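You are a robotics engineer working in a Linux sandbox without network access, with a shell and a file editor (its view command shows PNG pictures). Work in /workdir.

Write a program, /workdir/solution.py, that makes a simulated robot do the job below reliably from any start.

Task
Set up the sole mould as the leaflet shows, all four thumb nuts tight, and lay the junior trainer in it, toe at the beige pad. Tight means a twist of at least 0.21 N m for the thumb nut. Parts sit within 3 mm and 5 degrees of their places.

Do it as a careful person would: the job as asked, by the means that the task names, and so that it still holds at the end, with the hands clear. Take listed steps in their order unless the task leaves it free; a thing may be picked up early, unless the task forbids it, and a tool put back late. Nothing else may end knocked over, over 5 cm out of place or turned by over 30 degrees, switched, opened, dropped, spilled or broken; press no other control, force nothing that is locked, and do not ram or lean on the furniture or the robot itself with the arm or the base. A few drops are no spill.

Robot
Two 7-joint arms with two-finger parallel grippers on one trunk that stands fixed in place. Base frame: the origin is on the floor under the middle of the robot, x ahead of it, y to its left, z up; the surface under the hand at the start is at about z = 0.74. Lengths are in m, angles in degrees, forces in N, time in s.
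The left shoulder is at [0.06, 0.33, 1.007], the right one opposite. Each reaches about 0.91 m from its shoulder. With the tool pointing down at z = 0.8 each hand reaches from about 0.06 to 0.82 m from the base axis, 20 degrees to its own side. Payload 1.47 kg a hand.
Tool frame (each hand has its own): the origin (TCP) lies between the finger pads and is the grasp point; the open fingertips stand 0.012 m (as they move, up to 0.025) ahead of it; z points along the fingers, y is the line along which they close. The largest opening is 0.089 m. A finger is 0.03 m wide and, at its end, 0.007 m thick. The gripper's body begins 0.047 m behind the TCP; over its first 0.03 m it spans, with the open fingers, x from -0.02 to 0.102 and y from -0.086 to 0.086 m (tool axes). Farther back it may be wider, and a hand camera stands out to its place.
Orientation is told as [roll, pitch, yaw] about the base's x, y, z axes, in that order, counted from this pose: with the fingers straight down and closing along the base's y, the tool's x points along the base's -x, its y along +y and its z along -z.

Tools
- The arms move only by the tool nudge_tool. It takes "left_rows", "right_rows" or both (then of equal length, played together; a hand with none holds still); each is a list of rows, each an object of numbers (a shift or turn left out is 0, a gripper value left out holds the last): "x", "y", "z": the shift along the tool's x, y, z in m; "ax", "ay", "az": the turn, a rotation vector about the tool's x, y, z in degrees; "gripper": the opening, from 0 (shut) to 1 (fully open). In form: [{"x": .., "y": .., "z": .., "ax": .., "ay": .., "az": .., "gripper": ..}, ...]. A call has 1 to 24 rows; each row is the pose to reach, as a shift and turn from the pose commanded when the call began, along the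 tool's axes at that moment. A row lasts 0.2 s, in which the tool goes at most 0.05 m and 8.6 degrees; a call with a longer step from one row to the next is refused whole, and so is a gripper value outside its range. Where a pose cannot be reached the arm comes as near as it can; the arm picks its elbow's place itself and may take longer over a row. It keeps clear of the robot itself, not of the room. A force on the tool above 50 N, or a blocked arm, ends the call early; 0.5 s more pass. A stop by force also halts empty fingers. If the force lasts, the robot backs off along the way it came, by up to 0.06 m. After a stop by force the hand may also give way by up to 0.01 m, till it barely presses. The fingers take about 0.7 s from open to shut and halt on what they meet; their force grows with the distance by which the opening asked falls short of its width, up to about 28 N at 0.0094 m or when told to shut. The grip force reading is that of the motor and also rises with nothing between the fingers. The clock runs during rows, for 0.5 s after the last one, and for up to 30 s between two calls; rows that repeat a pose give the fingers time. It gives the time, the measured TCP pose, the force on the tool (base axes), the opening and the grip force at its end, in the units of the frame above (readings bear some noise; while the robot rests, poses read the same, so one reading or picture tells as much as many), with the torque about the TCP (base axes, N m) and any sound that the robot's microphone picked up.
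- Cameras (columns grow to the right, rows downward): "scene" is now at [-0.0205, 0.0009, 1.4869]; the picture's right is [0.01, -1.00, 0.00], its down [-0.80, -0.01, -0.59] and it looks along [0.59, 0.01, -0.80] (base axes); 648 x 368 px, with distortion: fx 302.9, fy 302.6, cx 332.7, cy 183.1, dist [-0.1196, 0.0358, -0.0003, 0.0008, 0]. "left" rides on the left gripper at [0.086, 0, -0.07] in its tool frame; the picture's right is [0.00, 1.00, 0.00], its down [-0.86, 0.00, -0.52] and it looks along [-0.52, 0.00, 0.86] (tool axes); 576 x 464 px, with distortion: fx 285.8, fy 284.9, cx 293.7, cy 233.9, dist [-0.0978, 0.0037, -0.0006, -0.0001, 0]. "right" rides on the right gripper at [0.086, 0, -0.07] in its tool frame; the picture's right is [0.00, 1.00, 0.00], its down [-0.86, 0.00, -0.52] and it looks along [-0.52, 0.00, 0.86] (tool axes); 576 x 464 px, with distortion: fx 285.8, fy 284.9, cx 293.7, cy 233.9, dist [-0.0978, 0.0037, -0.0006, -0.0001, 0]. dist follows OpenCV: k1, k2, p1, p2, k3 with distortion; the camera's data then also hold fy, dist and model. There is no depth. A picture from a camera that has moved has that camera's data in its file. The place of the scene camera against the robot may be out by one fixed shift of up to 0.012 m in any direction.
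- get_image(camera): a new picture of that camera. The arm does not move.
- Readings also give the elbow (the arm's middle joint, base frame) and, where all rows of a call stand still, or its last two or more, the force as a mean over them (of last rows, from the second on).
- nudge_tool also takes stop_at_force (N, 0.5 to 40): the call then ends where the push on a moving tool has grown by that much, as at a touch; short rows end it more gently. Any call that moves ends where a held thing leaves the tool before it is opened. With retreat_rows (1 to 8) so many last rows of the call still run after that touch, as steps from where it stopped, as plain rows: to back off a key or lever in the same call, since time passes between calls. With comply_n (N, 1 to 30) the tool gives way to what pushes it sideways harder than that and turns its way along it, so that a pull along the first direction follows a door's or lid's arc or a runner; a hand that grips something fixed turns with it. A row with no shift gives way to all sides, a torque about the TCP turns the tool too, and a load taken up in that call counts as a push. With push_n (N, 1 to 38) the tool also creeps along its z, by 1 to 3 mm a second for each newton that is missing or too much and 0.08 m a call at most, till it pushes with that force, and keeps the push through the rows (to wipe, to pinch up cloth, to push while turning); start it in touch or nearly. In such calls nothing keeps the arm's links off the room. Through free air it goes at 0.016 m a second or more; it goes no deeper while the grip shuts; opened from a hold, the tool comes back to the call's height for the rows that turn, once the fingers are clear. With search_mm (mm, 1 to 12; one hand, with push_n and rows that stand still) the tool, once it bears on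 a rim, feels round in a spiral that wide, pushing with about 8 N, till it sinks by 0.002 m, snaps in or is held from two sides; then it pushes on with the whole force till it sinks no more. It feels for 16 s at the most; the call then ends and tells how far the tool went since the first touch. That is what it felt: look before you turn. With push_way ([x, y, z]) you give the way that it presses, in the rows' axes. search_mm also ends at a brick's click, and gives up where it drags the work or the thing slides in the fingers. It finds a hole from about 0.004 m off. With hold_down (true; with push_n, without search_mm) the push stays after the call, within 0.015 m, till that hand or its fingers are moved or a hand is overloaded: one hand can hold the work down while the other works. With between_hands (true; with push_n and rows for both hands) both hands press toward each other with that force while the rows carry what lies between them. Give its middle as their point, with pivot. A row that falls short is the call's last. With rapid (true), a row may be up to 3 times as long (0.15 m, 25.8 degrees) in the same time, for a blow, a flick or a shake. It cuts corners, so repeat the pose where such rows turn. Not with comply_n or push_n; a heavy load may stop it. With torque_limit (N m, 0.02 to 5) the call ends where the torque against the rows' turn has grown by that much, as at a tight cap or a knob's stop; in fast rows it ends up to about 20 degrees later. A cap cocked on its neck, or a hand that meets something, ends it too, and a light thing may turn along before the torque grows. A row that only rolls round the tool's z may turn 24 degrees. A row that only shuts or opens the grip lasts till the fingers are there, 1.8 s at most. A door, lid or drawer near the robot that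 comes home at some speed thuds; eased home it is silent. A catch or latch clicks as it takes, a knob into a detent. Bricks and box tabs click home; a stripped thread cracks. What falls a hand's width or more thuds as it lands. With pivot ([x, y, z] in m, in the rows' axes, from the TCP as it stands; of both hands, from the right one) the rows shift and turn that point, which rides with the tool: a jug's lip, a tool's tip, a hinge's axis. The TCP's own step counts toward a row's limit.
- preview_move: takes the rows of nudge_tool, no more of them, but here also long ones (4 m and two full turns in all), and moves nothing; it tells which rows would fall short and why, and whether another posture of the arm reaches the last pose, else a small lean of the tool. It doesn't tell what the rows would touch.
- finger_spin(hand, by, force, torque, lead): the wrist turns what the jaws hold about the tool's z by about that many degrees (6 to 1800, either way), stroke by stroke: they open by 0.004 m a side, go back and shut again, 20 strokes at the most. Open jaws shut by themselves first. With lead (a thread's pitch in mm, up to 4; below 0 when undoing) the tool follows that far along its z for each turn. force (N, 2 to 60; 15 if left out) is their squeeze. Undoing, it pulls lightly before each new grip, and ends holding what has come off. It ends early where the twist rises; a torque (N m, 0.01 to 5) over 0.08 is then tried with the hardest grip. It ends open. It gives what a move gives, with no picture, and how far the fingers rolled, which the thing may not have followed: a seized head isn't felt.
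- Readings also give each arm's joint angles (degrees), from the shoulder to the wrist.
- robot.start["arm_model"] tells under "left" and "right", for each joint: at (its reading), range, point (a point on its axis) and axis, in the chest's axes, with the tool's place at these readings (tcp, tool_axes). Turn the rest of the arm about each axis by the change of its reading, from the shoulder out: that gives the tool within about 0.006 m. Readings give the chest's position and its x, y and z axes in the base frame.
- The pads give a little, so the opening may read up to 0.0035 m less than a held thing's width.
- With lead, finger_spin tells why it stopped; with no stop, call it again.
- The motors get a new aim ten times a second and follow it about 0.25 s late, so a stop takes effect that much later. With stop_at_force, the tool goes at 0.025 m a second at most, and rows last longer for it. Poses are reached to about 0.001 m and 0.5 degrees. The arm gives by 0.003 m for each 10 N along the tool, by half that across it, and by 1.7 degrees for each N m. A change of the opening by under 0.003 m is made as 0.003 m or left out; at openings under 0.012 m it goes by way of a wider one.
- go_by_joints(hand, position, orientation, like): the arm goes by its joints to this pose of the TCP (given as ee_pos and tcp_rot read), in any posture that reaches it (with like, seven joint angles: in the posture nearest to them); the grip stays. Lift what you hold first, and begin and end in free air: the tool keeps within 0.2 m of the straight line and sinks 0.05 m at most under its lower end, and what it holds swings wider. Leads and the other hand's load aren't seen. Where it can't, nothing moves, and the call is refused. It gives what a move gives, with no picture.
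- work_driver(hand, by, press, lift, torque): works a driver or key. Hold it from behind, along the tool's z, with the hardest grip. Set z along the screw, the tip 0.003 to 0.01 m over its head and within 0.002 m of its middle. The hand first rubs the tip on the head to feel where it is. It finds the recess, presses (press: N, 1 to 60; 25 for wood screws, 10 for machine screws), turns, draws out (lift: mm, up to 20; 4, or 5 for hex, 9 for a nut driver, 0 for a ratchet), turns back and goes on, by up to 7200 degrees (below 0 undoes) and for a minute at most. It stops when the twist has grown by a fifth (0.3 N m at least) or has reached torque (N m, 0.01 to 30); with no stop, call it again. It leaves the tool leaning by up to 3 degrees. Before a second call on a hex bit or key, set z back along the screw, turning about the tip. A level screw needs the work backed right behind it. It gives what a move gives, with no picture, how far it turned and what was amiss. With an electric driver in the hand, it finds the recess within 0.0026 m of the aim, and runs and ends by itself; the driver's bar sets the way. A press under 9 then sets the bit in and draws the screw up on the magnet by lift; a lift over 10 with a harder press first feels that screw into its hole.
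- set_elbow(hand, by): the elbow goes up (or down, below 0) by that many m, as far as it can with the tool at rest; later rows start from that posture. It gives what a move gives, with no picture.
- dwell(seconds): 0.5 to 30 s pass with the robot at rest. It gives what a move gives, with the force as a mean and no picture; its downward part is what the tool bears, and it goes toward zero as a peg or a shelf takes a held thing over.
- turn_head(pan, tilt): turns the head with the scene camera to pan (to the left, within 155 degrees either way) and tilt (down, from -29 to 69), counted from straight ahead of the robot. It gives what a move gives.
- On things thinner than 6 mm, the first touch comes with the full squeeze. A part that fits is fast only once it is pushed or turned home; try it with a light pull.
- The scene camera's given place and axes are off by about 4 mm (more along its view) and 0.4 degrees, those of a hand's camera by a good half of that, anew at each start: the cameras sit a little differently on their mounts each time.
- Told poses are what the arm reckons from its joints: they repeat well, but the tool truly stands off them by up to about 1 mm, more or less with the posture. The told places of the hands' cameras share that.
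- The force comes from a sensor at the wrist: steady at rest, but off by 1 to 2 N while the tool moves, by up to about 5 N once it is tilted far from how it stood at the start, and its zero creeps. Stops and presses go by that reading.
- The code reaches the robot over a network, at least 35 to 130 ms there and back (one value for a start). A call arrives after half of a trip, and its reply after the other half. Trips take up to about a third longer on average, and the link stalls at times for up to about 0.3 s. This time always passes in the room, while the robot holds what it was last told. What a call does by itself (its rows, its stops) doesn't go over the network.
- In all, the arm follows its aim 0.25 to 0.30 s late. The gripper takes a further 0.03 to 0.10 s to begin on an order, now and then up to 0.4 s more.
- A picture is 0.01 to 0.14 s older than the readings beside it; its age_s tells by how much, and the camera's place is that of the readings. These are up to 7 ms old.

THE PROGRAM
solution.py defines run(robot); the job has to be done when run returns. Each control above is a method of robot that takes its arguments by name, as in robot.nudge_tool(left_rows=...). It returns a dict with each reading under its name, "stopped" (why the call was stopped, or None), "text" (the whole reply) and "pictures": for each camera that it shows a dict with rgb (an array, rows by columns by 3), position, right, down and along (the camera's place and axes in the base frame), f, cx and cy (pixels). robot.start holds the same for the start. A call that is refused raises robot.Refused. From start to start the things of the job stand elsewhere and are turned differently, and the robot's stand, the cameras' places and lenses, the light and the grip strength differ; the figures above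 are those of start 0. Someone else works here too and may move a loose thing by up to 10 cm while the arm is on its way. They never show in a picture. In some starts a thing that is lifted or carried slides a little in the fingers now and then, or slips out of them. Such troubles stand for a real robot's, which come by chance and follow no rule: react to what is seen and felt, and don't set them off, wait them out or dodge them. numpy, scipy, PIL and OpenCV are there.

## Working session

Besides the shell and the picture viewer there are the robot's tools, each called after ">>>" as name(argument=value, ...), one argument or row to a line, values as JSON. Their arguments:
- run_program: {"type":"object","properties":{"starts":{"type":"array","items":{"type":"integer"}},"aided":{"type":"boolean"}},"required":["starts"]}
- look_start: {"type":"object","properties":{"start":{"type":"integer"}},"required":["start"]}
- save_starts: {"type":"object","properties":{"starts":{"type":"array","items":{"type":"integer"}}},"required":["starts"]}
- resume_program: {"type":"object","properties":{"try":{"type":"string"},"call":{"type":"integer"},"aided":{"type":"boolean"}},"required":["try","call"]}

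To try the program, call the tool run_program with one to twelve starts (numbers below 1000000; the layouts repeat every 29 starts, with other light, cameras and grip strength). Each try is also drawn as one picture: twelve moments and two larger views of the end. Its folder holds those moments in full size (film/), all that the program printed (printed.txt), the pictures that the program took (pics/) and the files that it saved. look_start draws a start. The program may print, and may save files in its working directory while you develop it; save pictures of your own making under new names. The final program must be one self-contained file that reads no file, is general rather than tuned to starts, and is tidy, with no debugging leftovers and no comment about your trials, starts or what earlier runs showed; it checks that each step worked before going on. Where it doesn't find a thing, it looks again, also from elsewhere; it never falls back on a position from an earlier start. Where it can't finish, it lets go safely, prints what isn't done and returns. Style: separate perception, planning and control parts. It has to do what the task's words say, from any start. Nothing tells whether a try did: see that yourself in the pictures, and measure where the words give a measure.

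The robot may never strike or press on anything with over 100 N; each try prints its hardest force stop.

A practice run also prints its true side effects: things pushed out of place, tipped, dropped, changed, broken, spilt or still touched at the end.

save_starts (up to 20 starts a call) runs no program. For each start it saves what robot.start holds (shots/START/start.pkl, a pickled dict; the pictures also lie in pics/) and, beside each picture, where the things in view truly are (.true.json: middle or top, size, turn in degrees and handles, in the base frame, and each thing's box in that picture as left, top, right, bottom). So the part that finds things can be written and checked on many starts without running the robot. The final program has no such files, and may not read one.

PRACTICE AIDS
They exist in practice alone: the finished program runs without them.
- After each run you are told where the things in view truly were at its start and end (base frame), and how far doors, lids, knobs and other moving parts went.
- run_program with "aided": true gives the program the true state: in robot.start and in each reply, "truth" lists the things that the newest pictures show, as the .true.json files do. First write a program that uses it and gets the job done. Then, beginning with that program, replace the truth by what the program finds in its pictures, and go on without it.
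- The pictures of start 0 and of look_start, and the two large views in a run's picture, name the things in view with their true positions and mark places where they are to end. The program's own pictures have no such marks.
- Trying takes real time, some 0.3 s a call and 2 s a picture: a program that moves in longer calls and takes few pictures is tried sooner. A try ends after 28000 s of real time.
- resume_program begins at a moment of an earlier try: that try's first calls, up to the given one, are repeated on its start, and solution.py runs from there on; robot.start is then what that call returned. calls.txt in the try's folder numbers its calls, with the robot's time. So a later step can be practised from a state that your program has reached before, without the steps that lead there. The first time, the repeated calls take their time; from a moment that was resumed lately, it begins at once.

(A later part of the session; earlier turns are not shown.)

```bash
cd /workdir/dev; cat parts/a_geometry.py; cat parts/b_models.py
```

```text
"""Set up the sole mould in the leaflet's order and lay the junior trainer in it.

The file has five parts: geometry, models of the things, perception, planning and control,
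followed by the job itself. Poses are 4 x 4 matrices in the robot's base frame, lengths are
in metres (millimetres in the drawings of the parts) and angles in degrees.
"""
import itertools
from contextlib import suppress
from dataclasses import dataclass, field
from functools import cache, cached_property

import cv2
import numpy as np
from scipy.interpolate import CubicSpline
from scipy.ndimage import maximum_filter1d
from scipy.spatial.transform import Rotation

# ======================================================================================
# Geometry
# ======================================================================================

MM = 0.001
UP = np.array([0.0, 0.0, 1.0])
TABLE_Z = 0.74
HANDS = ("left", "right")
HAND_DOWN = np.diag([-1.0, 1.0, -1.0])


def turn(vector):
    """Rotation matrix of a rotation vector in degrees."""
    return Rotation.from_rotvec(np.asarray(vector, float), degrees=True).as_matrix()


def turn_vector(matrix):
    return Rotation.from_matrix(matrix[..., :3, :3]).as_rotvec(degrees=True)


def make_pose(position=(0, 0, 0), rotation=np.eye(3)):
    pose = np.eye(4)
    pose[:3, :3], pose[:3, 3] = rotation, position
    return pose


def flat_pose(x, y, z, yaw=0.0):
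    return make_pose((x, y, z), turn(UP * yaw))


def inverse(pose):
    return make_pose(-pose[:3, :3].T @ pose[:3, 3], pose[:3, :3].T)


def apply(pose, points):
    return np.asarray(points) @ pose[:3, :3].T + pose[:3, 3]


def shifted(pose, shift):
    return make_pose(pose[:3, 3] + shift, pose[:3, :3])


def raised(pose, height):
    return shifted(pose, UP * height)


def yaw_of(pose):
    return np.degrees(np.arctan2(pose[1, 0], pose[0, 0]))


def tilt_of(pose):
    return np.degrees(np.arccos(np.clip(pose[2, 2], -1, 1)))


def slant_of(tool):
    """How far a tool leans about the line along which its fingers close."""
    return np.degrees(np.arctan2(tool[2, 0], -tool[2, 2]))


def wrap(angle):
    return (angle + 180) % 360 - 180


def unit(vector):
    return vector / np.maximum(np.linalg.norm(vector, axis=-1, keepdims=True), 1e-12)


def gap(first, second):
    """Distance and angle between two poses."""
    return (np.linalg.norm(first[:3, 3] - second[:3, 3]),
            np.linalg.norm(turn_vector(inverse(first) @ second)))


def blend(first, second, share):
    """The pose that lies this share of the way from the first to the second."""
    step = inverse(first) @ second
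    return first @ make_pose(step[:3, 3] * share, turn(turn_vector(step) * share))


def line(start, end, step, angle=5.0):
    """Poses on the straight way from start to end, no farther apart than the step and the angle."""
    count = int((np.array(gap(start, end)) / (step, angle)).max()) + 1
    return [blend(start, end, (k + 1) / count) for k in range(count)]


def at_height(points, z):
    return np.column_stack([points, np.full(len(points), z)])


def sample(image, pixels, interpolation=cv2.INTER_LINEAR):
    """The image's values at an array of (column, row) places; zero outside it."""
    flat = np.clip(pixels, -9, 9999).astype(np.float32).reshape(-1, 2)
    count = len(flat)
    grid = np.vstack([flat, np.zeros((512 - count % 512, 2), np.float32)]).reshape(-1, 512, 2)
    values = cv2.remap(image, grid, None, interpolation).reshape((-1,) + image.shape[2:])
    return values[:count].reshape(pixels.shape[:-1] + image.shape[2:])


# ======================================================================================
# Models: the parts, the mould and the gripper
# ======================================================================================


def circle(x, y, radius):
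    angle = np.linspace(0, 2 * np.pi, 24, endpoint=False)
    return np.column_stack([x + radius * np.cos(angle), y + radius * np.sin(angle)])


def rounded(corners, radius):
    """A polygon with its corners rounded off."""
    corners, points = np.asarray(corners, float), []
    for before, corner, after in zip(np.roll(corners, 1, 0), corners, np.roll(corners, -1, 0)):
        start, end = corner + unit(before - corner) * radius, corner + unit(after - corner) * radius
        if unit(corner - before) @ unit(after - corner) > 0.9:
            points.append(corner)
        else:
            points += [start, 0.3 * (start + end) + 0.4 * corner, end]
    return np.array(points)


def oblong(x, y, width, length, radius=0.5):
    return rounded(np.array([(-1, -1), (1, -1), (1, 1), (-1, 1)]) * (width / 2, length / 2) + (x, y), radius)


def mirrored(half):
    """The closed outline of a symmetric shape, from its half at positive x."""
    half = np.asarray(half, float)
    return np.vstack([half, half[half[:, 0] > 0][::-1] * (-1, 1)])


def quarter(radii):
    """A smooth quarter curve from +y to +x, given by its radii at even angles."""
    angle = np.linspace(0, np.pi / 2, 19)
    radius = CubicSpline(np.linspace(0, np.pi / 2, len(radii)), radii)(angle)
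    return np.column_stack([radius * np.sin(angle), radius * np.cos(angle)])


def horseshoe(bay, back_x, side_y, mouth_x):
    """Outline of an end pad or a clamp plate, with its back toward +y."""
    half = np.vstack([quarter(bay) - (0, 45), [(mouth_x, -51), (58, -51), (58, side_y), (back_x, 51)]])
    return rounded(mirrored(half), 2.8)


def sole_outline():
    side = [(29.7, -70), (29.5, -55), (29.7, -40), (30.3, -25), (31.9, -10), (33.9, 5), (35.2, 20),
            (36.1, 35), (36.3, 50), (36.1, 60)]
    heel = quarter([24.5, 24.8, 25.5, 26.6, 27.9, 29.0, 29.7]) * (1, -1) - (0, 85)
    toe = quarter([38.7, 39.9, 39.9, 38.7, 37.2, 35.8, 34.9, 34.3, 34.5, 35.1])[::-1] + (0, 70)
    return mirrored(np.vstack([heel, side, toe]))


def oval(y, half_width, half_length, power=2.85):
    ring = circle(0, 0, 1)
    ring = np.vstack([ring, ring @ turn(UP * 7.5)[:2, :2].T])
    ring = ring[np.argsort(np.arctan2(ring[:, 1], ring[:, 0]))]
    ring /= (np.abs(ring) ** power).sum(1, keepdims=True) ** (1 / power)
    return ring * (half_width, half_length) + (0, y)


def along_outline(outline, z, spacing, hole=False):
    """Evenly spaced rows of (point, tangent) round an outline, material to the left, from mm into metres."""
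    if (cv2.contourArea(outline.astype(np.float32), oriented=True) < 0) != hole:
        outline = outline[::-1]
    closed = np.vstack([outline, outline[:1]])
    length = np.r_[0, np.cumsum(np.linalg.norm(np.diff(closed, axis=0), axis=1))]
    count = max(10, int(length[-1] / spacing))
    where = (np.arange(count) + 0.5) * length[-1] / count

    def point(distance):
        return np.column_stack([np.interp(distance % length[-1], length, closed[:, k]) for k in (0, 1)])

    tangent = unit(point(where + 0.6) - point(where - 0.6))
    return np.hstack([at_height(point(where), z) * MM, at_height(tangent, 0)])


def inside_outline(outline, holes, spacing, margin):
    """Grid points (mm) that lie at least the margin inside the outline and outside the holes."""
    def depth(polygon, point):
        return cv2.pointPolygonTest(polygon.astype(np.float32), point, True)

    xs, ys = (np.arange(-count, count + 1) * spacing for count in np.abs(outline).max(0) // spacing)
    return np.array([point for point in itertools.product(xs.tolist(), ys.tolist())
                     if depth(outline, point) >= margin and all(depth(h, point) <= -margin for h in holes)])


@dataclass(frozen=True)
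class Site:
    """Where the fingers may take a thing, in mm: they close on (x, y) along the heading."""
    x: float
    y: float
    heading: float
    span: float             # the material between them is no wider than this
    low: float              # their tips stay this far above the thing's underside
    handicap: float = 0.0
    least_lean: float = 0.0     # a lean smaller than this gives no sound hold


FAR = 50.0      # distances beyond this many mm are not told apart


@dataclass(eq=False)
class Shape:
    """A kind of thing, drawn in mm with the origin under its middle and +y toward the mould's toe."""
    name: str
    colour: str
    height: float
    outline: np.ndarray                         # of the top face
    holes: list = field(default_factory=list)
    marks: list = field(default_factory=list)   # further visible outlines, as (outline, z)
    bulk: list = None                           # what it fills, as (outline, top), if not a prism
    symmetry: int = 1                           # turns that leave it alike; 0 for a round thing
    sites: list = field(default_factory=list)
    soft: bool = False                          # squashes in the grip
    tilts: bool = False                         # may rest askew on the rails
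    swings: bool = False                        # hangs freely between the pads, so only balance keeps it level
    give: float = 1.0                           # the fingertips may bear this much on what is under it
    slack: float = 6.0                          # the fingers open by this much to be free of it
    leeway: float = 0.45                        # how far its edges may be from the drawing
    trial_turns: tuple = (0,)                   # fine marks need a fit from several turns
    righted: "Shape" = None                     # what a quarter turn makes of a thing that has fallen over
    righted_axes: tuple = None                  # the directions that are then +y and up

    def __post_init__(self):
        self.top = self.height * MM
        self.bulk = self.bulk or [(self.outline, self.height)]
        self.radius = np.linalg.norm(self.outline, axis=1).max() * MM
        self.extent = max(np.linalg.norm(outline, axis=1).max() for outline, _ in self.bulk) * MM
        spacing = np.clip(self.radius / MM / 22, 1.5, 5.0)
        rims = [along_outline(self.outline, self.height, spacing)]
        rims += [along_outline(hole, self.height, spacing * 0.6, hole=True) for hole in self.holes]
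        self.rim_count = len(rims[0])
        self.edges = np.vstack(rims + [along_outline(mark, z, spacing * 0.6) for mark, z in self.marks])
        self.foot = along_outline(self.bulk[0][0], 0, spacing)
        self.face = at_height(inside_outline(self.outline, self.holes, 1.8 * spacing, 2.0), self.height) * MM
        self.hull = np.vstack([self.foot[:, :3], self.face * (1, 1, 0), self.edges[:, :3]])
        self.middle = UP * max(top for _, top in self.bulk) / 2 * MM
        self.kind = self.righted.kind if self.righted else self

    @property
    def righting(self):
        """The frame of the righted shape in this one's."""
        ahead, up = self.righted_axes
        return make_pose(self.middle, np.column_stack([np.cross(ahead, up), ahead, up])) @ make_pose(-self.righted.middle)

    def alike(self, pose):
        """All poses in which the thing looks as it does in this one."""
        count = self.symmetry or 24
        return [pose @ flat_pose(0, 0, 0, 360 * k / count) for k in range(count)]

    def turned(self, pose, yaw):
        """The pose, turned about the middle of the top face."""
        middle = make_pose(self.face.mean(0))
        return pose @ middle @ flat_pose(0, 0, 0, yaw) @ inverse(middle)

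    def edges_from(self, eye, aloft=False):
        """The edges for an eye in its own frame; a small thing in the air shows its lower rim too."""
        if not aloft or self.extent > 0.03:
            return self.edges.copy()
        facing = (unit(eye - self.foot[:, :3]) * np.cross(self.foot[:, 3:], UP)).sum(1)
        return np.vstack([self.edges, self.foot[facing > 0.25]])

    @cached_property
    def nearness(self):
        """For each top of the bulk, a map in mm of how much nearer than FAR its outlines are."""
        half, maps = int(self.extent / MM + FAR), {}
        for outline, top in self.bulk:
            outside = maps.setdefault(top, np.ones((2 * half + 1, 2 * half + 1), np.uint8))
            cv2.fillPoly(outside, [np.round((outline + half) * 16).astype(np.int32)], 0, shift=4)
        return {top: np.maximum(FAR - cv2.distanceTransform(outside, cv2.DIST_L2, 5), 0)
                for top, outside in maps.items()}

    def room(self, points):
        """How far (mm) points in its own frame are from it; room above it counts threefold."""
        local, room = points / MM, np.full(points.shape[:-1], FAR)
        for top, nearness in self.nearness.items():
            beside = FAR - sample(nearness, local[..., :2] + len(nearness) // 2)
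            room = np.minimum(room, np.maximum(beside, 3 * (local[..., 2] - top)))
        return room


class Lasted(Shape):
    """A shoe, known by the pale last in it: where the last's side is in view, the collar bounds it."""

    def edges_from(self, eye, aloft=False):
        edges = self.edges.copy()
        rim = edges[:self.rim_count]
        side = (0.6 * np.cross(rim[:, 3:], UP) - 7 * UP) * MM
        facing = ((eye - rim[:, :3]) * np.cross(side, rim[:, 3:])).sum(1) > 0
        rim[facing, :3] += side[facing]
        return edges


class Rolled(Shape):
    """A round thing on its side, with its axis along y: its contours depend on where the eye is."""

    def __post_init__(self):
        super().__post_init__()
        x, _, _, dx, dy, _ = self.edges.T
        radius = np.where(self.edges[:, 1] > NUT_NECK * MM - 1e-4, NUT_RADIUS, HUB_RADIUS) * MM
        rise = np.sqrt(np.maximum(radius ** 2 - x ** 2, 0)) * (np.abs(dx) > 0.5)
        self.edges[:, 2] += rise
        self.edges[:, 3:] = unit(np.column_stack([dx * rise, dy * (rise == 0), -dx * x * (rise > 0)]))

    def edges_from(self, eye, aloft=False):
        toward = turn((0, np.degrees(np.arctan2(eye[0], eye[2] - self.top)), 0))
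        return np.hstack([(self.edges[:, :3] - UP * self.top) @ toward.T + UP * self.top, self.edges[:, 3:] @ toward.T])


def horseshoe_sites(back, low, least_lean=0):
    """From the back to the bay, or as a last resort by one of the two horns."""
    return [Site(x, back * y, heading, span, low, handicap, least_lean)
            for x, y, heading, span, handicap in ((0, 20, 90, 75, 0), (-50, -44, 0, 40, 30), (50, -44, 0, 40, 30))]


NUT_RADIUS, HUB_RADIUS, NUT_NECK = 13.75, 8.5, -3.0
HEEL_BAY = np.array([41.0, 41.05, 41.1, 41.15, 41.1, 40.8, 40.1, 39.1, 38.0, 37.4])
TOE_BAY = np.array([40.6, 41.6, 42.05, 41.7, 41.0, 40.3, 39.9, 39.9, 40.5, 41.7])
HEEL_HOLES = [circle(x, -27, 4.8) for x in (-30, 30)]
TOE_HOLES = [circle(x, 25, 4.8) for x in (-37, 37)]
KEYHOLE = mirrored([(0, -41.3), (3.6, -40.3), (6.3, -37.6), (7.2, -34), (6.3, -30.4), (4, -28), (4, -12)])
TRAINER_SOLE = mirrored([(0, -114), (18, -110), (31, -95), (33, -70), (33, -25), (39, 15), (41, 50),
                         (36, 80), (22, 104), (0, 114)])
EYELETS = [(-15.6, 21.7), (-17.5, 23), (-19.9, 23.9), (-22.2, 25), (-24.2, 25.5)]
TRAINER_MARKS = ([(circle(1, -71.8, 7.4), 101)]
                 + [(oblong(x, 12.3 * k - 8.7, 3.8, 10.2), 82 - 6 * k) for k, pair in enumerate(EYELETS) for x in pair]
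                 + [(np.array([(x - 2.1, 46), (x + 2.1, 46), (tip, 68)]), 54) for x, tip in ((-19.9, -21.5), (20.6, 20))])

SOLE_PAD = Shape("sole pad", "brown", 10, sole_outline(), [circle(0, y, 3.6) for y in (-75, 50)],
                 sites=[Site(0, -42, 0, 80, 1.5), Site(0, -15, 0, 80, 1.5, 1), Site(0, 45, 0, 80, 1.5, 2)],
                 soft=True)
BLOCK = Shape("wall block", "steel", 24, oblong(0, 0, 22, 34, 2), [circle(0, 0, 3.4)], symmetry=2,
              sites=[Site(0, 0, 0, 40, 12), Site(0, 0, 90, 40, 12, 1),
                     Site(0, 9, 0, 40, 12, 12), Site(7, 0, 90, 40, 12, 14)])
COVER = Shape("slotted cover", "steel", 9, oblong(0, 0, 30, 172, 3),
              [circle(0, -75, 3.6), circle(0, 75, 3.6), oblong(0, 0, 13.8, 119.8, 5)], symmetry=2,
              sites=[Site(0, y, 0, 40, 1.5, abs(y) / 12) for y in (0, -20, 20, -40, 40)] + [Site(0, 65, 0, 40, 1.5, 25)])
SIDE_PAD = Shape("yellow side pad", "yellow", 50, oblong(0, 0, 18, 132, 4),
                 [circle(0, y, 3.6) for y in (-45, 45)], symmetry=2, soft=True,
                 sites=[Site(0, y, 0, 40, 35, abs(y) / 15) for y in (0, -20, 20, -40, 40)])
TOE_PAD = Shape("beige toe pad", "beige", 42, horseshoe(TOE_BAY, 47.3, 33, 42.7), TOE_HOLES,
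                sites=horseshoe_sites(1, 24), soft=True)
HEEL_PAD = Shape("grey heel pad", "grey", 42, horseshoe(HEEL_BAY, 40, 21, 37.4) * (1, -1), HEEL_HOLES,
                 sites=horseshoe_sites(-1, 24), soft=True)
TOE_PLATE = Shape("toe clamp plate", "steel", 6, horseshoe(TOE_BAY + 2, 47.3, 33, 44.7),
                  TOE_HOLES + [oblong(0, 26, 8.8, 28, 4.3)], sites=horseshoe_sites(1, -1.2, 20), tilts=True, give=3)
HEEL_PLATE = Shape("heel clamp plate", "steel", 6, horseshoe(HEEL_BAY + 2, 40, 21, 39.4) * (1, -1),
                   HEEL_HOLES + [KEYHOLE], sites=horseshoe_sites(-1, -1.2, 20), tilts=True, give=3)
NUT = Shape("thumb nut", "brass", 18, circle(0, 0, NUT_RADIUS), [circle(0, 0, 4.15)], symmetry=0,
            sites=[Site(0, 0, 0, 40, 4)])
TRAINER = Lasted("junior trainer", "last", 100.3, oval(-57.8, 17.3, 37.4) + (0.6, 0), marks=TRAINER_MARKS,
                 bulk=[(TRAINER_SOLE, 52), (oval(-25, 29, 85), 72), (oval(-52, 23, 50) + (1.5, 0), 101)],
                 sites=[Site(0, y, 0, 60, 55, k / 4, 90) for k, y in enumerate((-21.5, -20.5, -22.5, -19.5, -24))],
                 soft=True, swings=True, slack=20, leeway=0.8, trial_turns=(0, 2, -2, 4, -4))
LEAFLET_SLOPE = 54.0

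X, Y, Z = np.eye(3)
BLOCK_ON_SIDE = Shape("wall block on its side", "steel", 22, oblong(0, 0, 24, 34), symmetry=2,
                      sites=[Site(0, 0, 90, 40, 2), Site(0, 0, 90, 40, 10, 1), Site(0, 0, 0, 40, 10)],
                      righted=BLOCK, righted_axes=(Y, X))
BLOCK_ON_END = Shape("wall block on its end", "steel", 34, oblong(0, 0, 22, 24), symmetry=2,
                     sites=[Site(0, 0, 0, 40, 8), Site(0, 0, 0, 40, 20, 1), Site(0, 0, 90, 40, 20)],
                     righted=BLOCK, righted_axes=(Z, Y))
PAD_ON_END = Shape("yellow side pad on its end", "yellow", 132, oblong(0, 0, 18, 50), symmetry=2, soft=True,
                   sites=[Site(0, 5, 0, 40, 100)], slack=10, righted=SIDE_PAD, righted_axes=(Z, Y))
PAD_ON_SIDE = Shape("yellow side pad on its side", "yellow", 18, oblong(0, 0, 50, 130), symmetry=2, soft=True,
                    sites=[Site(0, y, 0, 60, 2, y / 20) for y in (0, 20, 40)], slack=10, leeway=1.2,
                    righted=PAD_ON_END, righted_axes=(X, Y))
NUT_ON_SIDE = Rolled("thumb nut on its side", "brass", NUT_RADIUS,
                     mirrored([(NUT_RADIUS, 9), (NUT_RADIUS, NUT_NECK), (HUB_RADIUS, NUT_NECK), (HUB_RADIUS, -9)]),
                     bulk=[(oblong(0, 0, 2 * NUT_RADIUS, 18), 2 * NUT_RADIUS)],
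                     sites=[Site(0, 3, 0, 40, 1.5), Site(0, 3, 0, 40, 7, 1)], righted=NUT, righted_axes=(Z, Y))
NUT_ON_HEAD = Shape("thumb nut upside down", "brass", 12, NUT.outline, symmetry=0, bulk=NUT.bulk,
                    marks=[(NUT.holes[0], 18), (circle(0, 0, HUB_RADIUS), 18)], sites=[Site(0, 0, 0, 40, 1)],
                    give=3, righted=NUT_ON_SIDE, righted_axes=(-Z, Y))
FALLEN_OVER = [BLOCK_ON_SIDE, BLOCK_ON_END, PAD_ON_SIDE, NUT_ON_SIDE, NUT_ON_HEAD]

MOULD_FLOOR = 18
RACK_TOP = 28
STUDS = [(-37, 146), (37, 146), (-30, -148), (30, -148)]
PINS = ([(0, 50, 25.5), (0, -75, 25.5)]
        + [(x, y, 33.5) for x in (-54, 54) for y in (-45, 45)]
        + [(x, y, 52.5) for x in (-81, 81) for y in (-75, 75)])
STUD_TOP = 80.5
RACKS = [oblong(x, 0, 32.2, 130.4) for x in (-81, 81)]
POCKETS = [(x, y) for x in (-81, 81) for y in (42, 0, -42)]
BOLTS = [circle(x, y, 9.4) for x in (-88, 88) for y in (-162, 162)]
MOULD = Shape("mould base", "dark", 16.5, oblong(0, 0, 209.7, 359.7),
              marks=([(rack, 26.5) for rack in RACKS] + [(bolt, 19.1) for bolt in BOLTS]
                     + [(oblong(x, y, 23.8, 36), 26.5) for x, y in POCKETS]
                     + [(circle(x, y, 1.8), z) for x, y, z in PINS]
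                     + [(circle(x, y, 2.9), STUD_TOP) for x, y in STUDS]),
              bulk=([(oblong(0, 0, 210, 360), MOULD_FLOOR)] + [(rack, RACK_TOP) for rack in RACKS]
                    + [(bolt, 25) for bolt in BOLTS] + [(circle(x, y, 3), z) for x, y, z in PINS]
                    + [(circle(x, y, 4), STUD_TOP) for x, y in STUDS]))

NUT_DOWN = 65           # a tight nut's underside
THREAD_START = 73       # where a nut rests before it is turned
THREAD_PITCH = 1.25 * MM


@dataclass(eq=False)
class Seat:
    """Where a thing belongs in the mould's frame, and how far above that its guides begin."""
    shape: Shape
    pose: np.ndarray
    entry: float = 0.0


def seats(shape, places, z, guide_top):
    return [Seat(shape, flat_pose(x * MM, y * MM, z * MM), (guide_top - z) * MM) for x, y in places]


MOULD_STEPS = [
    seats(SOLE_PAD, [(0, 0)], MOULD_FLOOR, 26),
    seats(BLOCK, POCKETS, MOULD_FLOOR, RACK_TOP),
    seats(COVER, [(-81, 0), (81, 0)], 42, 53),
    seats(SIDE_PAD, [(-54, 0), (54, 0)], MOULD_FLOOR, 34),
    seats(TOE_PAD, [(0, 121)], MOULD_FLOOR, STUD_TOP), seats(HEEL_PAD, [(0, -121)], MOULD_FLOOR, STUD_TOP),
    seats(TOE_PLATE, [(0, 121)], 60, STUD_TOP), seats(HEEL_PLATE, [(0, -121)], 59.5, STUD_TOP),
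]
NUT_SEATS = seats(NUT, STUDS, THREAD_START, STUD_TOP)
TRAINER_SEATS = seats(TRAINER, [(0, 0)], 28, 68)
STOCK = {SOLE_PAD: 1, SIDE_PAD: 2, NUT: 4, TRAINER: 1, TOE_PAD: 1, HEEL_PAD: 1,
         TOE_PLATE: 1, HEEL_PLATE: 1, COVER: 2, BLOCK: 6}

FULL_OPENING = 0.0887
CAMERA_PLACE = np.array([0.086, 0.0, -0.07])
CAMERA_PITCH = 31.0


def fingertip(opening):
    """How far the fingertips stand ahead of the TCP; they swing forward as they close."""
    return np.interp(opening / MM, [0, 8, 22, 36, 53.3, 70.7, 88.7],
                     [24.6, 25.2, 25.3, 24.7, 22.5, 18.5, 12.5]) * MM


def finger_boxes(opening):
    """Both fingers and their links as (low corner, high corner) in the tool frame."""
    inner, tip = opening / MM / 2, fingertip(opening) / MM
    boxes = np.array([[(-15, inner, tip - 18), (15, inner + 7, tip)],
                      [(-15, inner, tip - 39), (15, inner + 12, tip - 18)],
                      [(-16, inner - 2, tip - 56), (16, inner + 16, tip - 38)],
                      [(-14, inner, -60), (14, inner + 30, tip - 52)],
                      [(-14, inner + 25, -80), (14, 53.5 + 0.75 * inner, tip - 62)]]) * MM
    return np.vstack([boxes, np.sort(boxes * (1, -1, 1), axis=1)])


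BODY_BOXES = np.array([[(-20, -55, -77), (38, 55, -50)],
                       [(-42, -60, -160), (42, 60, -72)],
                       [(62, -25, -120), (102, 25, -47)],
                       [(-55, -55, -290), (55, 55, -160)]]) * MM


@cache
def skin(opening_mm):
    """Points all over the fingers at this opening, or over the gripper's body if it is None."""
    boxes, spacing = (BODY_BOXES, 9 * MM) if opening_mm is None else (finger_boxes(opening_mm * MM), 4 * MM)
    points = []
    for low, high in boxes:
        grid = np.stack(np.meshgrid(*(np.linspace(a, b, int((b - a) / spacing) + 2) for a, b in zip(low, high))), -1)
        points.append(grid[((grid == low) | (grid == high)).any(-1)])
    return np.vstack(points)


def gripper_points(opening):
    return np.vstack([skin(round(min(opening, FULL_OPENING) / MM)), skin(None)])
```

```bash
cd /workdir/dev; sed -n 1,330p parts/c_perception.py
```

```text
# ======================================================================================
# Perception
# ======================================================================================

# Colours as ranges of (warmth, greenness, brightness): log ratios against the table's colour.
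COLOURS = {
    "brown": ((0.95, 1.8), (-0.5, -0.17), (-1.6, -0.2)),
    "steel": ((0.25, 0.66), (-0.07, 0.07), (-0.5, 1.0)),
    "grey": ((0.24, 0.5), (-0.1, 0.04), (-0.55, 0.3)),
    "beige": ((0.58, 0.95), (-0.03, 0.13), (-0.15, 0.8)),
    "yellow": ((1.1, 3.2), (0.22, 1.2), (0.02, 0.8)),
    "brass": ((0.8, 3.2), (0.12, 1.2), (-0.55, 0.8)),
    "last": ((0.3, 0.72), (0.04, 0.2), (-0.05, 0.9)),
    "shaded last": ((0.3, 0.72), (0.04, 0.22), (-1.0, 0.9)),
    "dark": ((0.17, 0.6), (-0.14, 0.05), (-1.7, -0.25)),
    "wood": ((0.62, 1.2), (-0.11, 0.04), (-0.7, 0.15)),
    "paper": ((0.25, 0.62), (-0.08, 0.08), (-0.05, 1.0)),
    "table": ((-0.2, 0.15), (-0.08, 0.08), (-0.8, 0.4)),
}
GLOSSY = ("steel", "brass", "last", "shaded last", "beige", "paper")


class View:
    """One picture of a hand camera, with the camera's pose and what the gripper hides."""

    def __init__(self, picture, opening, mount=np.eye(4), table_colour=None):
        axes = np.column_stack([picture[name] for name in ("right", "down", "along")])
        self.told = make_pose(picture["position"], Rotation.from_matrix(axes).as_matrix())
        self.pose = self.told @ mount
        self.focal = np.array([picture["f"], picture.get("fy", picture["f"])])
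        self.centre = np.array([picture["cx"], picture["cy"]])
        self.distortion = np.array(picture.get("dist", np.zeros(5)), float)
        self.image = cv2.GaussianBlur(np.asarray(picture["rgb"], np.float32), (0, 0), 0.6)
        self.grain = np.median(np.linalg.norm(np.diff(self.image[::4], axis=1), axis=2))
        self.free = self._not_gripper(opening)
        self.table_colour = self._table_colour() if table_colour is None else table_colour
        red, green, blue = cv2.split(np.log((cv2.GaussianBlur(self.image, (0, 0), 0.6) + 1) / self.table_colour))
        self.tone = np.dstack([red - blue, green - (red + blue) / 2, green])
        self.masks = {}

    def _not_gripper(self, opening):
        lens = make_pose(CAMERA_PLACE, turn((0, -CAMERA_PITCH, 0)) @ turn((0, 0, 90)))
        hidden = np.zeros(self.image.shape[:2], np.uint8)
        for box in finger_boxes(opening):
            corners = apply(inverse(lens), list(itertools.product(*box.T)))
            corners[:, 2] = np.maximum(corners[:, 2], np.linalg.norm(corners[:, :2], axis=1) / 1.55)
            cv2.fillConvexPoly(hidden, cv2.convexHull(self._pixels(corners).round().astype(np.int32)), 1)
        hidden[int(self.centre[1] + 0.665 * self.focal[1]):] = 1
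        hidden[0] = hidden[:, 0] = hidden[:, -1] = 1
        return 1 - cv2.dilate(hidden, np.ones((11, 11), np.uint8))

    def _table_colour(self):
        red, green, blue = cv2.split(self.image + 1)
        table = (self.free > 0) & (blue > 1.15 * red) & (blue < 1.8 * red) & (blue > 1.03 * green) & (green > 60)
        return np.median(self.image[table if table.sum() > 500 else self.free > 0] + 1, axis=0)

    def _pixels(self, local):
        depth = np.maximum(local[..., 2], 1e-4)
        x, y = local[..., 0] / depth, local[..., 1] / depth
        k1, k2, p1, p2, k3 = self.distortion
        r2 = x * x + y * y
        gain = 1 + r2 * (k1 + r2 * (k2 + r2 * k3))
        bent = np.stack([x * gain + 2 * p1 * x * y + p2 * (r2 + 2 * x * x),
                         y * gain + p1 * (r2 + 2 * y * y) + 2 * p2 * x * y], -1)
        return np.where((r2 < 2.6)[..., None], bent * self.focal + self.centre, -99.0)

    def project(self, points):
        return self._pixels((points - self.pose[:3, 3]) @ self.pose[:3, :3])

    def shows(self, points):
        return sample(self.free, self.project(points), cv2.INTER_NEAREST) > 0

    def mask(self, colour):
        if colour not in self.masks:
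            inside = cv2.inRange(self.tone, *np.array(COLOURS[colour]).T.copy())
            if colour in GLOSSY:
                inside |= cv2.inRange(self.image, (225, 225, 225), (256, 256, 256))
            self.masks[colour] = (inside & self.free).astype(np.float32)
        return self.masks[colour]

    def share(self, colour, points):
        """The share of the points in view that have this colour."""
        return sample(self.mask(colour), self.project(points)).sum() / max(self.shows(points).sum(), 1)

    def match_edges(self, points, tangents, reach):
        """For each model point, the picture's edge across it: (found, normal, offset in pixels)."""
        pixels = self.project(points)
        along = unit(self.project(points + 1e-4 * tangents) - pixels)
        normal = along[:, ::-1] * (1, -1)
        steps = np.arange(-reach - 1, reach + 1.01, 0.25)
        across = pixels[:, None] + normal[:, None] * steps[:, None]
        profile = sum(sample(self.image, across + k * along[:, None], cv2.INTER_CUBIC) for k in (-1, 0, 1)) / 3
        slope = np.linalg.norm(profile[:, 4:] - profile[:, :-4], axis=2)
        before, here, after, steps = slope[:, :-2], slope[:, 1:-1], slope[:, 2:], steps[3:-3]
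        merit = np.minimum(here, 25) * np.exp(-0.85 * (steps / reach) ** 2) * ((here >= before) & (here > after))
        best = np.arange(len(points)), merit.argmax(1)
        bend = np.minimum(before[best] - 2 * here[best] + after[best], -1e-6)
        offset = steps[best[1]] + np.clip(0.125 * (before[best] - after[best]) / bend, -0.25, 0.25)
        return self.shows(points) & (merit[best] > 0) & (here[best] > 1.5 + 2.3 * self.grain), normal, offset

    def edge_equations(self, edges, pose, reach):
        """Which model points are matched, where they are, how their offsets follow them, offsets and weights."""
        points = apply(pose, edges[:, :3])
        found, normal, offset = self.match_edges(points, edges[:, 3:] @ pose[:3, :3].T, reach)
        points, normal, offset = points[found], normal[found], offset[found]
        pixels = self.project(points)
        slopes = np.column_stack([((self.project(points + step) - pixels) * normal).sum(1) / 1e-5
                                  for step in np.eye(3) * 1e-5])
        weight = (np.abs(slopes).max(1, initial=0) < 1e5) / np.sqrt(1 + (4 * offset / reach) ** 2) / (0.6 * reach)
        return found, points, slopes, offset, weight


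@dataclass(eq=False)
class Sighting:
    """A thing, its pose, and how well the pictures bear that out."""
    shape: Shape
    pose: np.ndarray
    support: float = 0.0      # share of its visible edges that the picture has
    shown: float = 0.0        # share of its edges that is in view
    warp: tuple = (0, 0)

    @property
    def place(self):
        return self.pose[:3, 3]

    def room(self, points):
        return self.shape.room(apply(inverse(self.pose), points))


def motion_rows(points, slopes, frame):
    """How edge offsets follow a shift (mm) and turn (degrees) of the points in the given frame."""
    local, slopes = apply(inverse(frame), points), slopes @ frame[:3, :3]
    return np.hstack([slopes * MM, np.cross(local, slopes) * np.radians(1)])


def motion_pose(motion):
    return make_pose(motion[:3] * MM, turn(motion[3:]))


@dataclass
class Hold:
    """The pose of the pads on a held thing, and by how many per cent they squash it."""
    pads: np.ndarray
    squash: float


def seen_edges(shape, pose, view, warp=(0, 0), pads=None):
    """The shape's edges for this view, and how they move with each part of the warp.

    The warp's first part (mm) swells the outlines, as bevels and glare do; its second (per cent)
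    squashes the thing toward the middle between the pads, whose pose is given in its own frame.
    """
    edges = shape.edges_from(apply(inverse(pose), view.pose[:3, 3]), aloft=pads is not None)
    fields = np.zeros((2, len(edges), 3))
    if shape is not MOULD:
        fields[0] = np.cross(edges[:, 3:], UP) * MM
    if pads is not None and shape.soft:
        fields[1] = -0.01 * np.outer((edges[:, :3] - pads[:3, 3]) @ pads[:3, 1], pads[:3, 1])
    edges[:, :3] += np.tensordot(warp, fields, 1)
    return edges, fields


def fit_edges(shape, pose, views, spread, start, reaches, hold):
    frame = pose @ make_pose(UP * shape.top) if hold is None else hold.pads
    local, spread = inverse(frame) @ pose, np.r_[spread, 0.25, 2.0]
    pads = None if hold is None else inverse(local)
    likely = np.r_[np.zeros(7), hold.squash if hold else 0.0]
    motion = likely + np.r_[start, 0, 0]
    for reach in reaches:
        moved = frame @ motion_pose(motion[:6])
        pose = moved @ local
        rows, targets = [np.diag(1 / spread)], [(likely - motion) / spread]
        for view in views:
            edges, fields = seen_edges(shape, pose, view, motion[6:], pads)
            found, points, slopes, offset, weight = view.edge_equations(edges, pose, reach)
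            warping = (fields[:, found] * (slopes @ pose[:3, :3])).sum(2).T
            moving = motion_rows(points, slopes, make_pose(moved[:3, 3], frame[:3, :3]))
            rows.append(np.hstack([moving, warping]) * weight[:, None])
            targets.append(offset * weight)
        motion += np.linalg.lstsq(np.vstack(rows), np.concatenate(targets), rcond=None)[0]
        motion[6] = np.clip(motion[6], -0.5, 0.3)
    return judge(shape, frame @ motion_pose(motion[:6]) @ local, views, motion[6:], pads)


def fit_pose(shape, pose, views, spread, start=np.zeros(6), reaches=(5, 4, 3, 2, 1.5, 1.5), hold=None):
    """Moves a pose until the shape's edges lie on those of the pictures.

    The spread says how far it may go (mm, then degrees) along and about its own axes, or for a
    held thing those of the pads.
    """
    return best_fit(fit_edges(shape, shape.turned(pose, yaw), views, spread, start, reaches, hold)
                    for yaw in shape.trial_turns)


def judge(shape, pose, views, warp=(0, 0), pads=None):
    """How well the edges of the pictures bear out the shape at this pose."""
    rim = np.arange(len(shape.edges)) < shape.rim_count
    hits, seen, shown = np.zeros(len(rim)), np.zeros(len(rim)), 0.0
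    for view in views:
        edges = seen_edges(shape, pose, view, warp, pads)[0][:len(rim)]
        points = apply(pose, edges[:, :3])
        found, _, offset = view.match_edges(points, edges[:, 3:] @ pose[:3, :3].T, 2.5)
        leeway = np.maximum(0.8, shape.leeway * MM * view.focal[0] / np.linalg.norm(points - view.pose[:3, 3], axis=1))
        hits += found & (np.abs(offset) < leeway)
        seen += view.shows(points)
        shown = max(shown, view.shows(points).mean())
    support = hits[rim].sum() / max(seen[rim].sum(), 1)
    if seen[~rim].sum() >= 5:
        support = 0.6 * support + 0.4 * hits[~rim].sum() / seen[~rim].sum()
    return Sighting(shape, pose, support, shown, warp)


def level_grid(low, high, cell, z):
    xs, ys = (np.arange(low[k], high[k], cell) for k in (0, 1))
    return np.dstack(np.meshgrid(xs, ys) + (np.full((len(ys), len(xs)), z),))


class Overhead:
    """A picture redrawn as seen from above on a level plane, as colour and edge-direction layers."""

    def __init__(self, view, colour, z, low, high, cell):
        self.low, self.cell = np.asarray(low, float), cell
        counts = np.ceil((np.asarray(high) - low) / cell).astype(int)
        corner = self.low - cell / 4
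        pixels = view.project(level_grid(corner, corner + (counts - 0.25) * cell, cell / 2, z))
        image = cv2.GaussianBlur(sample(view.image, pixels), (0, 0), 0.8)
        free = sample(view.free, pixels, cv2.INTER_NEAREST).astype(np.float32)
        dx, dy = (cv2.Sobel(image, cv2.CV_32F, *order) / 8 for order in ((1, 0), (0, 1)))
        strength = (dx * dx + dy * dy).sum(2) + 40
        inner = cv2.erode(free, np.ones((7, 7), np.uint8))
        layers = np.dstack([sample(view.mask(colour), pixels) + 0.25 * (1 - free),
                            inner * (dx * dx - dy * dy).sum(2) / strength,
                            inner * (2 * dx * dy).sum(2) / strength])
        self.layers = cv2.GaussianBlur(cv2.resize(layers, tuple(counts), interpolation=cv2.INTER_AREA), (0, 0), 0.7)

    def template(self, shape, yaw):
        half = int(shape.radius / self.cell) + 4
        rotation = turn(UP * yaw)[:2, :2]
        face = np.zeros((2 * half + 1, 2 * half + 1), np.uint8)
        cv2.fillPoly(face, [np.round((rim @ rotation.T * MM / self.cell + half) * 16).astype(np.int32)
                            for rim in [shape.outline] + shape.holes], 1, shift=4)
        around = cv2.dilate(face, np.ones((5, 5), np.uint8)) - face
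        template = np.zeros(face.shape + (3,), np.float32)
        template[..., 0] = face / face.sum() - 0.7 * around / around.sum()
        edges = shape.edges[np.abs(shape.edges[:, 2] - shape.top) < 0.011]
        columns, rows = np.round(edges[:, :2] @ rotation.T / self.cell + half).astype(int).T
        angle = 2 * (np.arctan2(edges[:, 4], edges[:, 3]) + np.radians(yaw + 90))
        np.add.at(template[..., 1], (rows, columns), np.cos(angle) / len(edges))
        np.add.at(template[..., 2], (rows, columns), np.sin(angle) / len(edges))
        return template

    def best_places(self, shape, count):
        """The best matches of the shape's top face, as (score, x, y, yaw)."""
        span = 360 / shape.symmetry if shape.symmetry else 1
        yaws = np.linspace(0, span, int(span / np.degrees(2.2 * self.cell / shape.radius)) + 1, endpoint=False)
        score, angle = np.full(self.layers.shape[:2], -1.0, np.float32), np.zeros(self.layers.shape[:2])
        for yaw in yaws:
            template = self.template(shape, yaw)
            padded = cv2.copyMakeBorder(self.layers, *[len(template) // 2] * 4, cv2.BORDER_CONSTANT)
            match = cv2.matchTemplate(padded, template, cv2.TM_CCORR)
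            angle[match > score] = yaw
            score = np.maximum(score, match)
        places = []
        while len(places) < count and score.max() > 0.65:
            row, column = np.unravel_index(score.argmax(), score.shape)
            places.append((score.max(), *(self.low + np.array([column, row]) * self.cell), angle[row, column]))
            cv2.circle(score, (int(column), int(row)), int(0.014 / self.cell), -1.0, -1)
        return places


ON_TABLE = (20, 20, 0.4, 0.3, 0.3, 20)
ON_RAILS = (20, 20, 12, 12, 12, 20)
ASKEW = (8, 8, 8, 8, 8, 8)
FLOORS = (0.004, 0.021, 0.037, 0.053, 0.069)      # above the table; a thing may fall on the mould or on other parts
FAIR_SUPPORT = 0.55
GOOD_SUPPORT = 0.7
SURE_SUPPORT = 0.9
WIDE_REACHES = (9, 7, 5, 4, 3, 2, 1.5, 1.5)


def best_fit(fits):
    """The first of the fits that is sure, or else the best of them."""
    tried = []
    for fit in fits:
        tried.append(fit)
        if fit.support > SURE_SUPPORT:
            break
    return max(tried, key=lambda fit: fit.support)


def settle(shape, pose, views):
    """Fits a thing that lies about at this pose; a shoe is tried both ways round, a plate askew as well."""
    if isinstance(shape, Lasted):
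        return best_fit(fit_pose(shape, shape.turned(pose, way + yaw), views, ON_TABLE, reaches=WIDE_REACHES)
                        for yaw in (0, 8, -8) for way in (0, 180))
    if not shape.tilts:
        return fit_pose(shape, pose, views, ON_TABLE)
    starts = [(0, 0, 0, 0, 0, 0), (0, 0, -12, 0, 0, 0)]
    starts += [(0, 0, 0, x, y, 0) for x, y in ((9, 0), (-9, 0), (0, 9), (0, -9))]
    eye, middle = views[0].pose[:3, 3], apply(pose, UP * shape.top)
    sightings = []
    for start in starts:
        along_ray = (middle - eye) / (middle - eye)[2] * start[2]
        start = np.r_[along_ray @ pose[:3, :3], start[3:]]
        sightings.append(fit_pose(shape, pose, views, ON_RAILS, start=start, reaches=WIDE_REACHES))
    return max(sightings, key=lambda sighting: sighting.support)


def patches(shape, view, floor, near, within, known):
    """Boxes round patches of the shape's colour, at the level of its top, that no known thing accounts for."""
    cell = 0.004
    grid = level_grid(near - within - shape.radius, near + within + shape.radius, cell, floor + shape.top)
    coloured = sample(view.mask(shape.colour), view.project(grid)) > 0.5
    for thing in known:
        coloured[coloured] = thing.room(grid[coloured] - UP * (shape.top + 0.012 * shape.tilts)) > 0
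    labels = cv2.connectedComponents(cv2.dilate(coloured.astype(np.uint8), np.ones((3, 3), np.uint8)))[1]
    least = 0.3 * cv2.contourArea(shape.outline.astype(np.float32)) * (MM / cell) ** 2
    margin = 0.012 + np.linalg.norm(shape.face[:, :2].mean(0))
    for label in np.nonzero(np.bincount(labels[coloured]) > least)[0]:
        places = grid[coloured & (labels == label), :2]
        yield places.min(0) - margin, places.max(0) + margin


def likely_poses(shape, view, count, near, within, floor, known):
    """Level poses on the floor, or for a plate on rails, in which the shape matches the picture best."""
    floor = floor + 0.012 * shape.tilts
    cell = np.clip(shape.radius / 32, 0.0012, 0.004)
    places = []
    for low, high in patches(shape, view, floor, near[:2], within, known):
        places += Overhead(view, shape.colour, floor + shape.top, low, high, cell).best_places(shape, count + 1)
```

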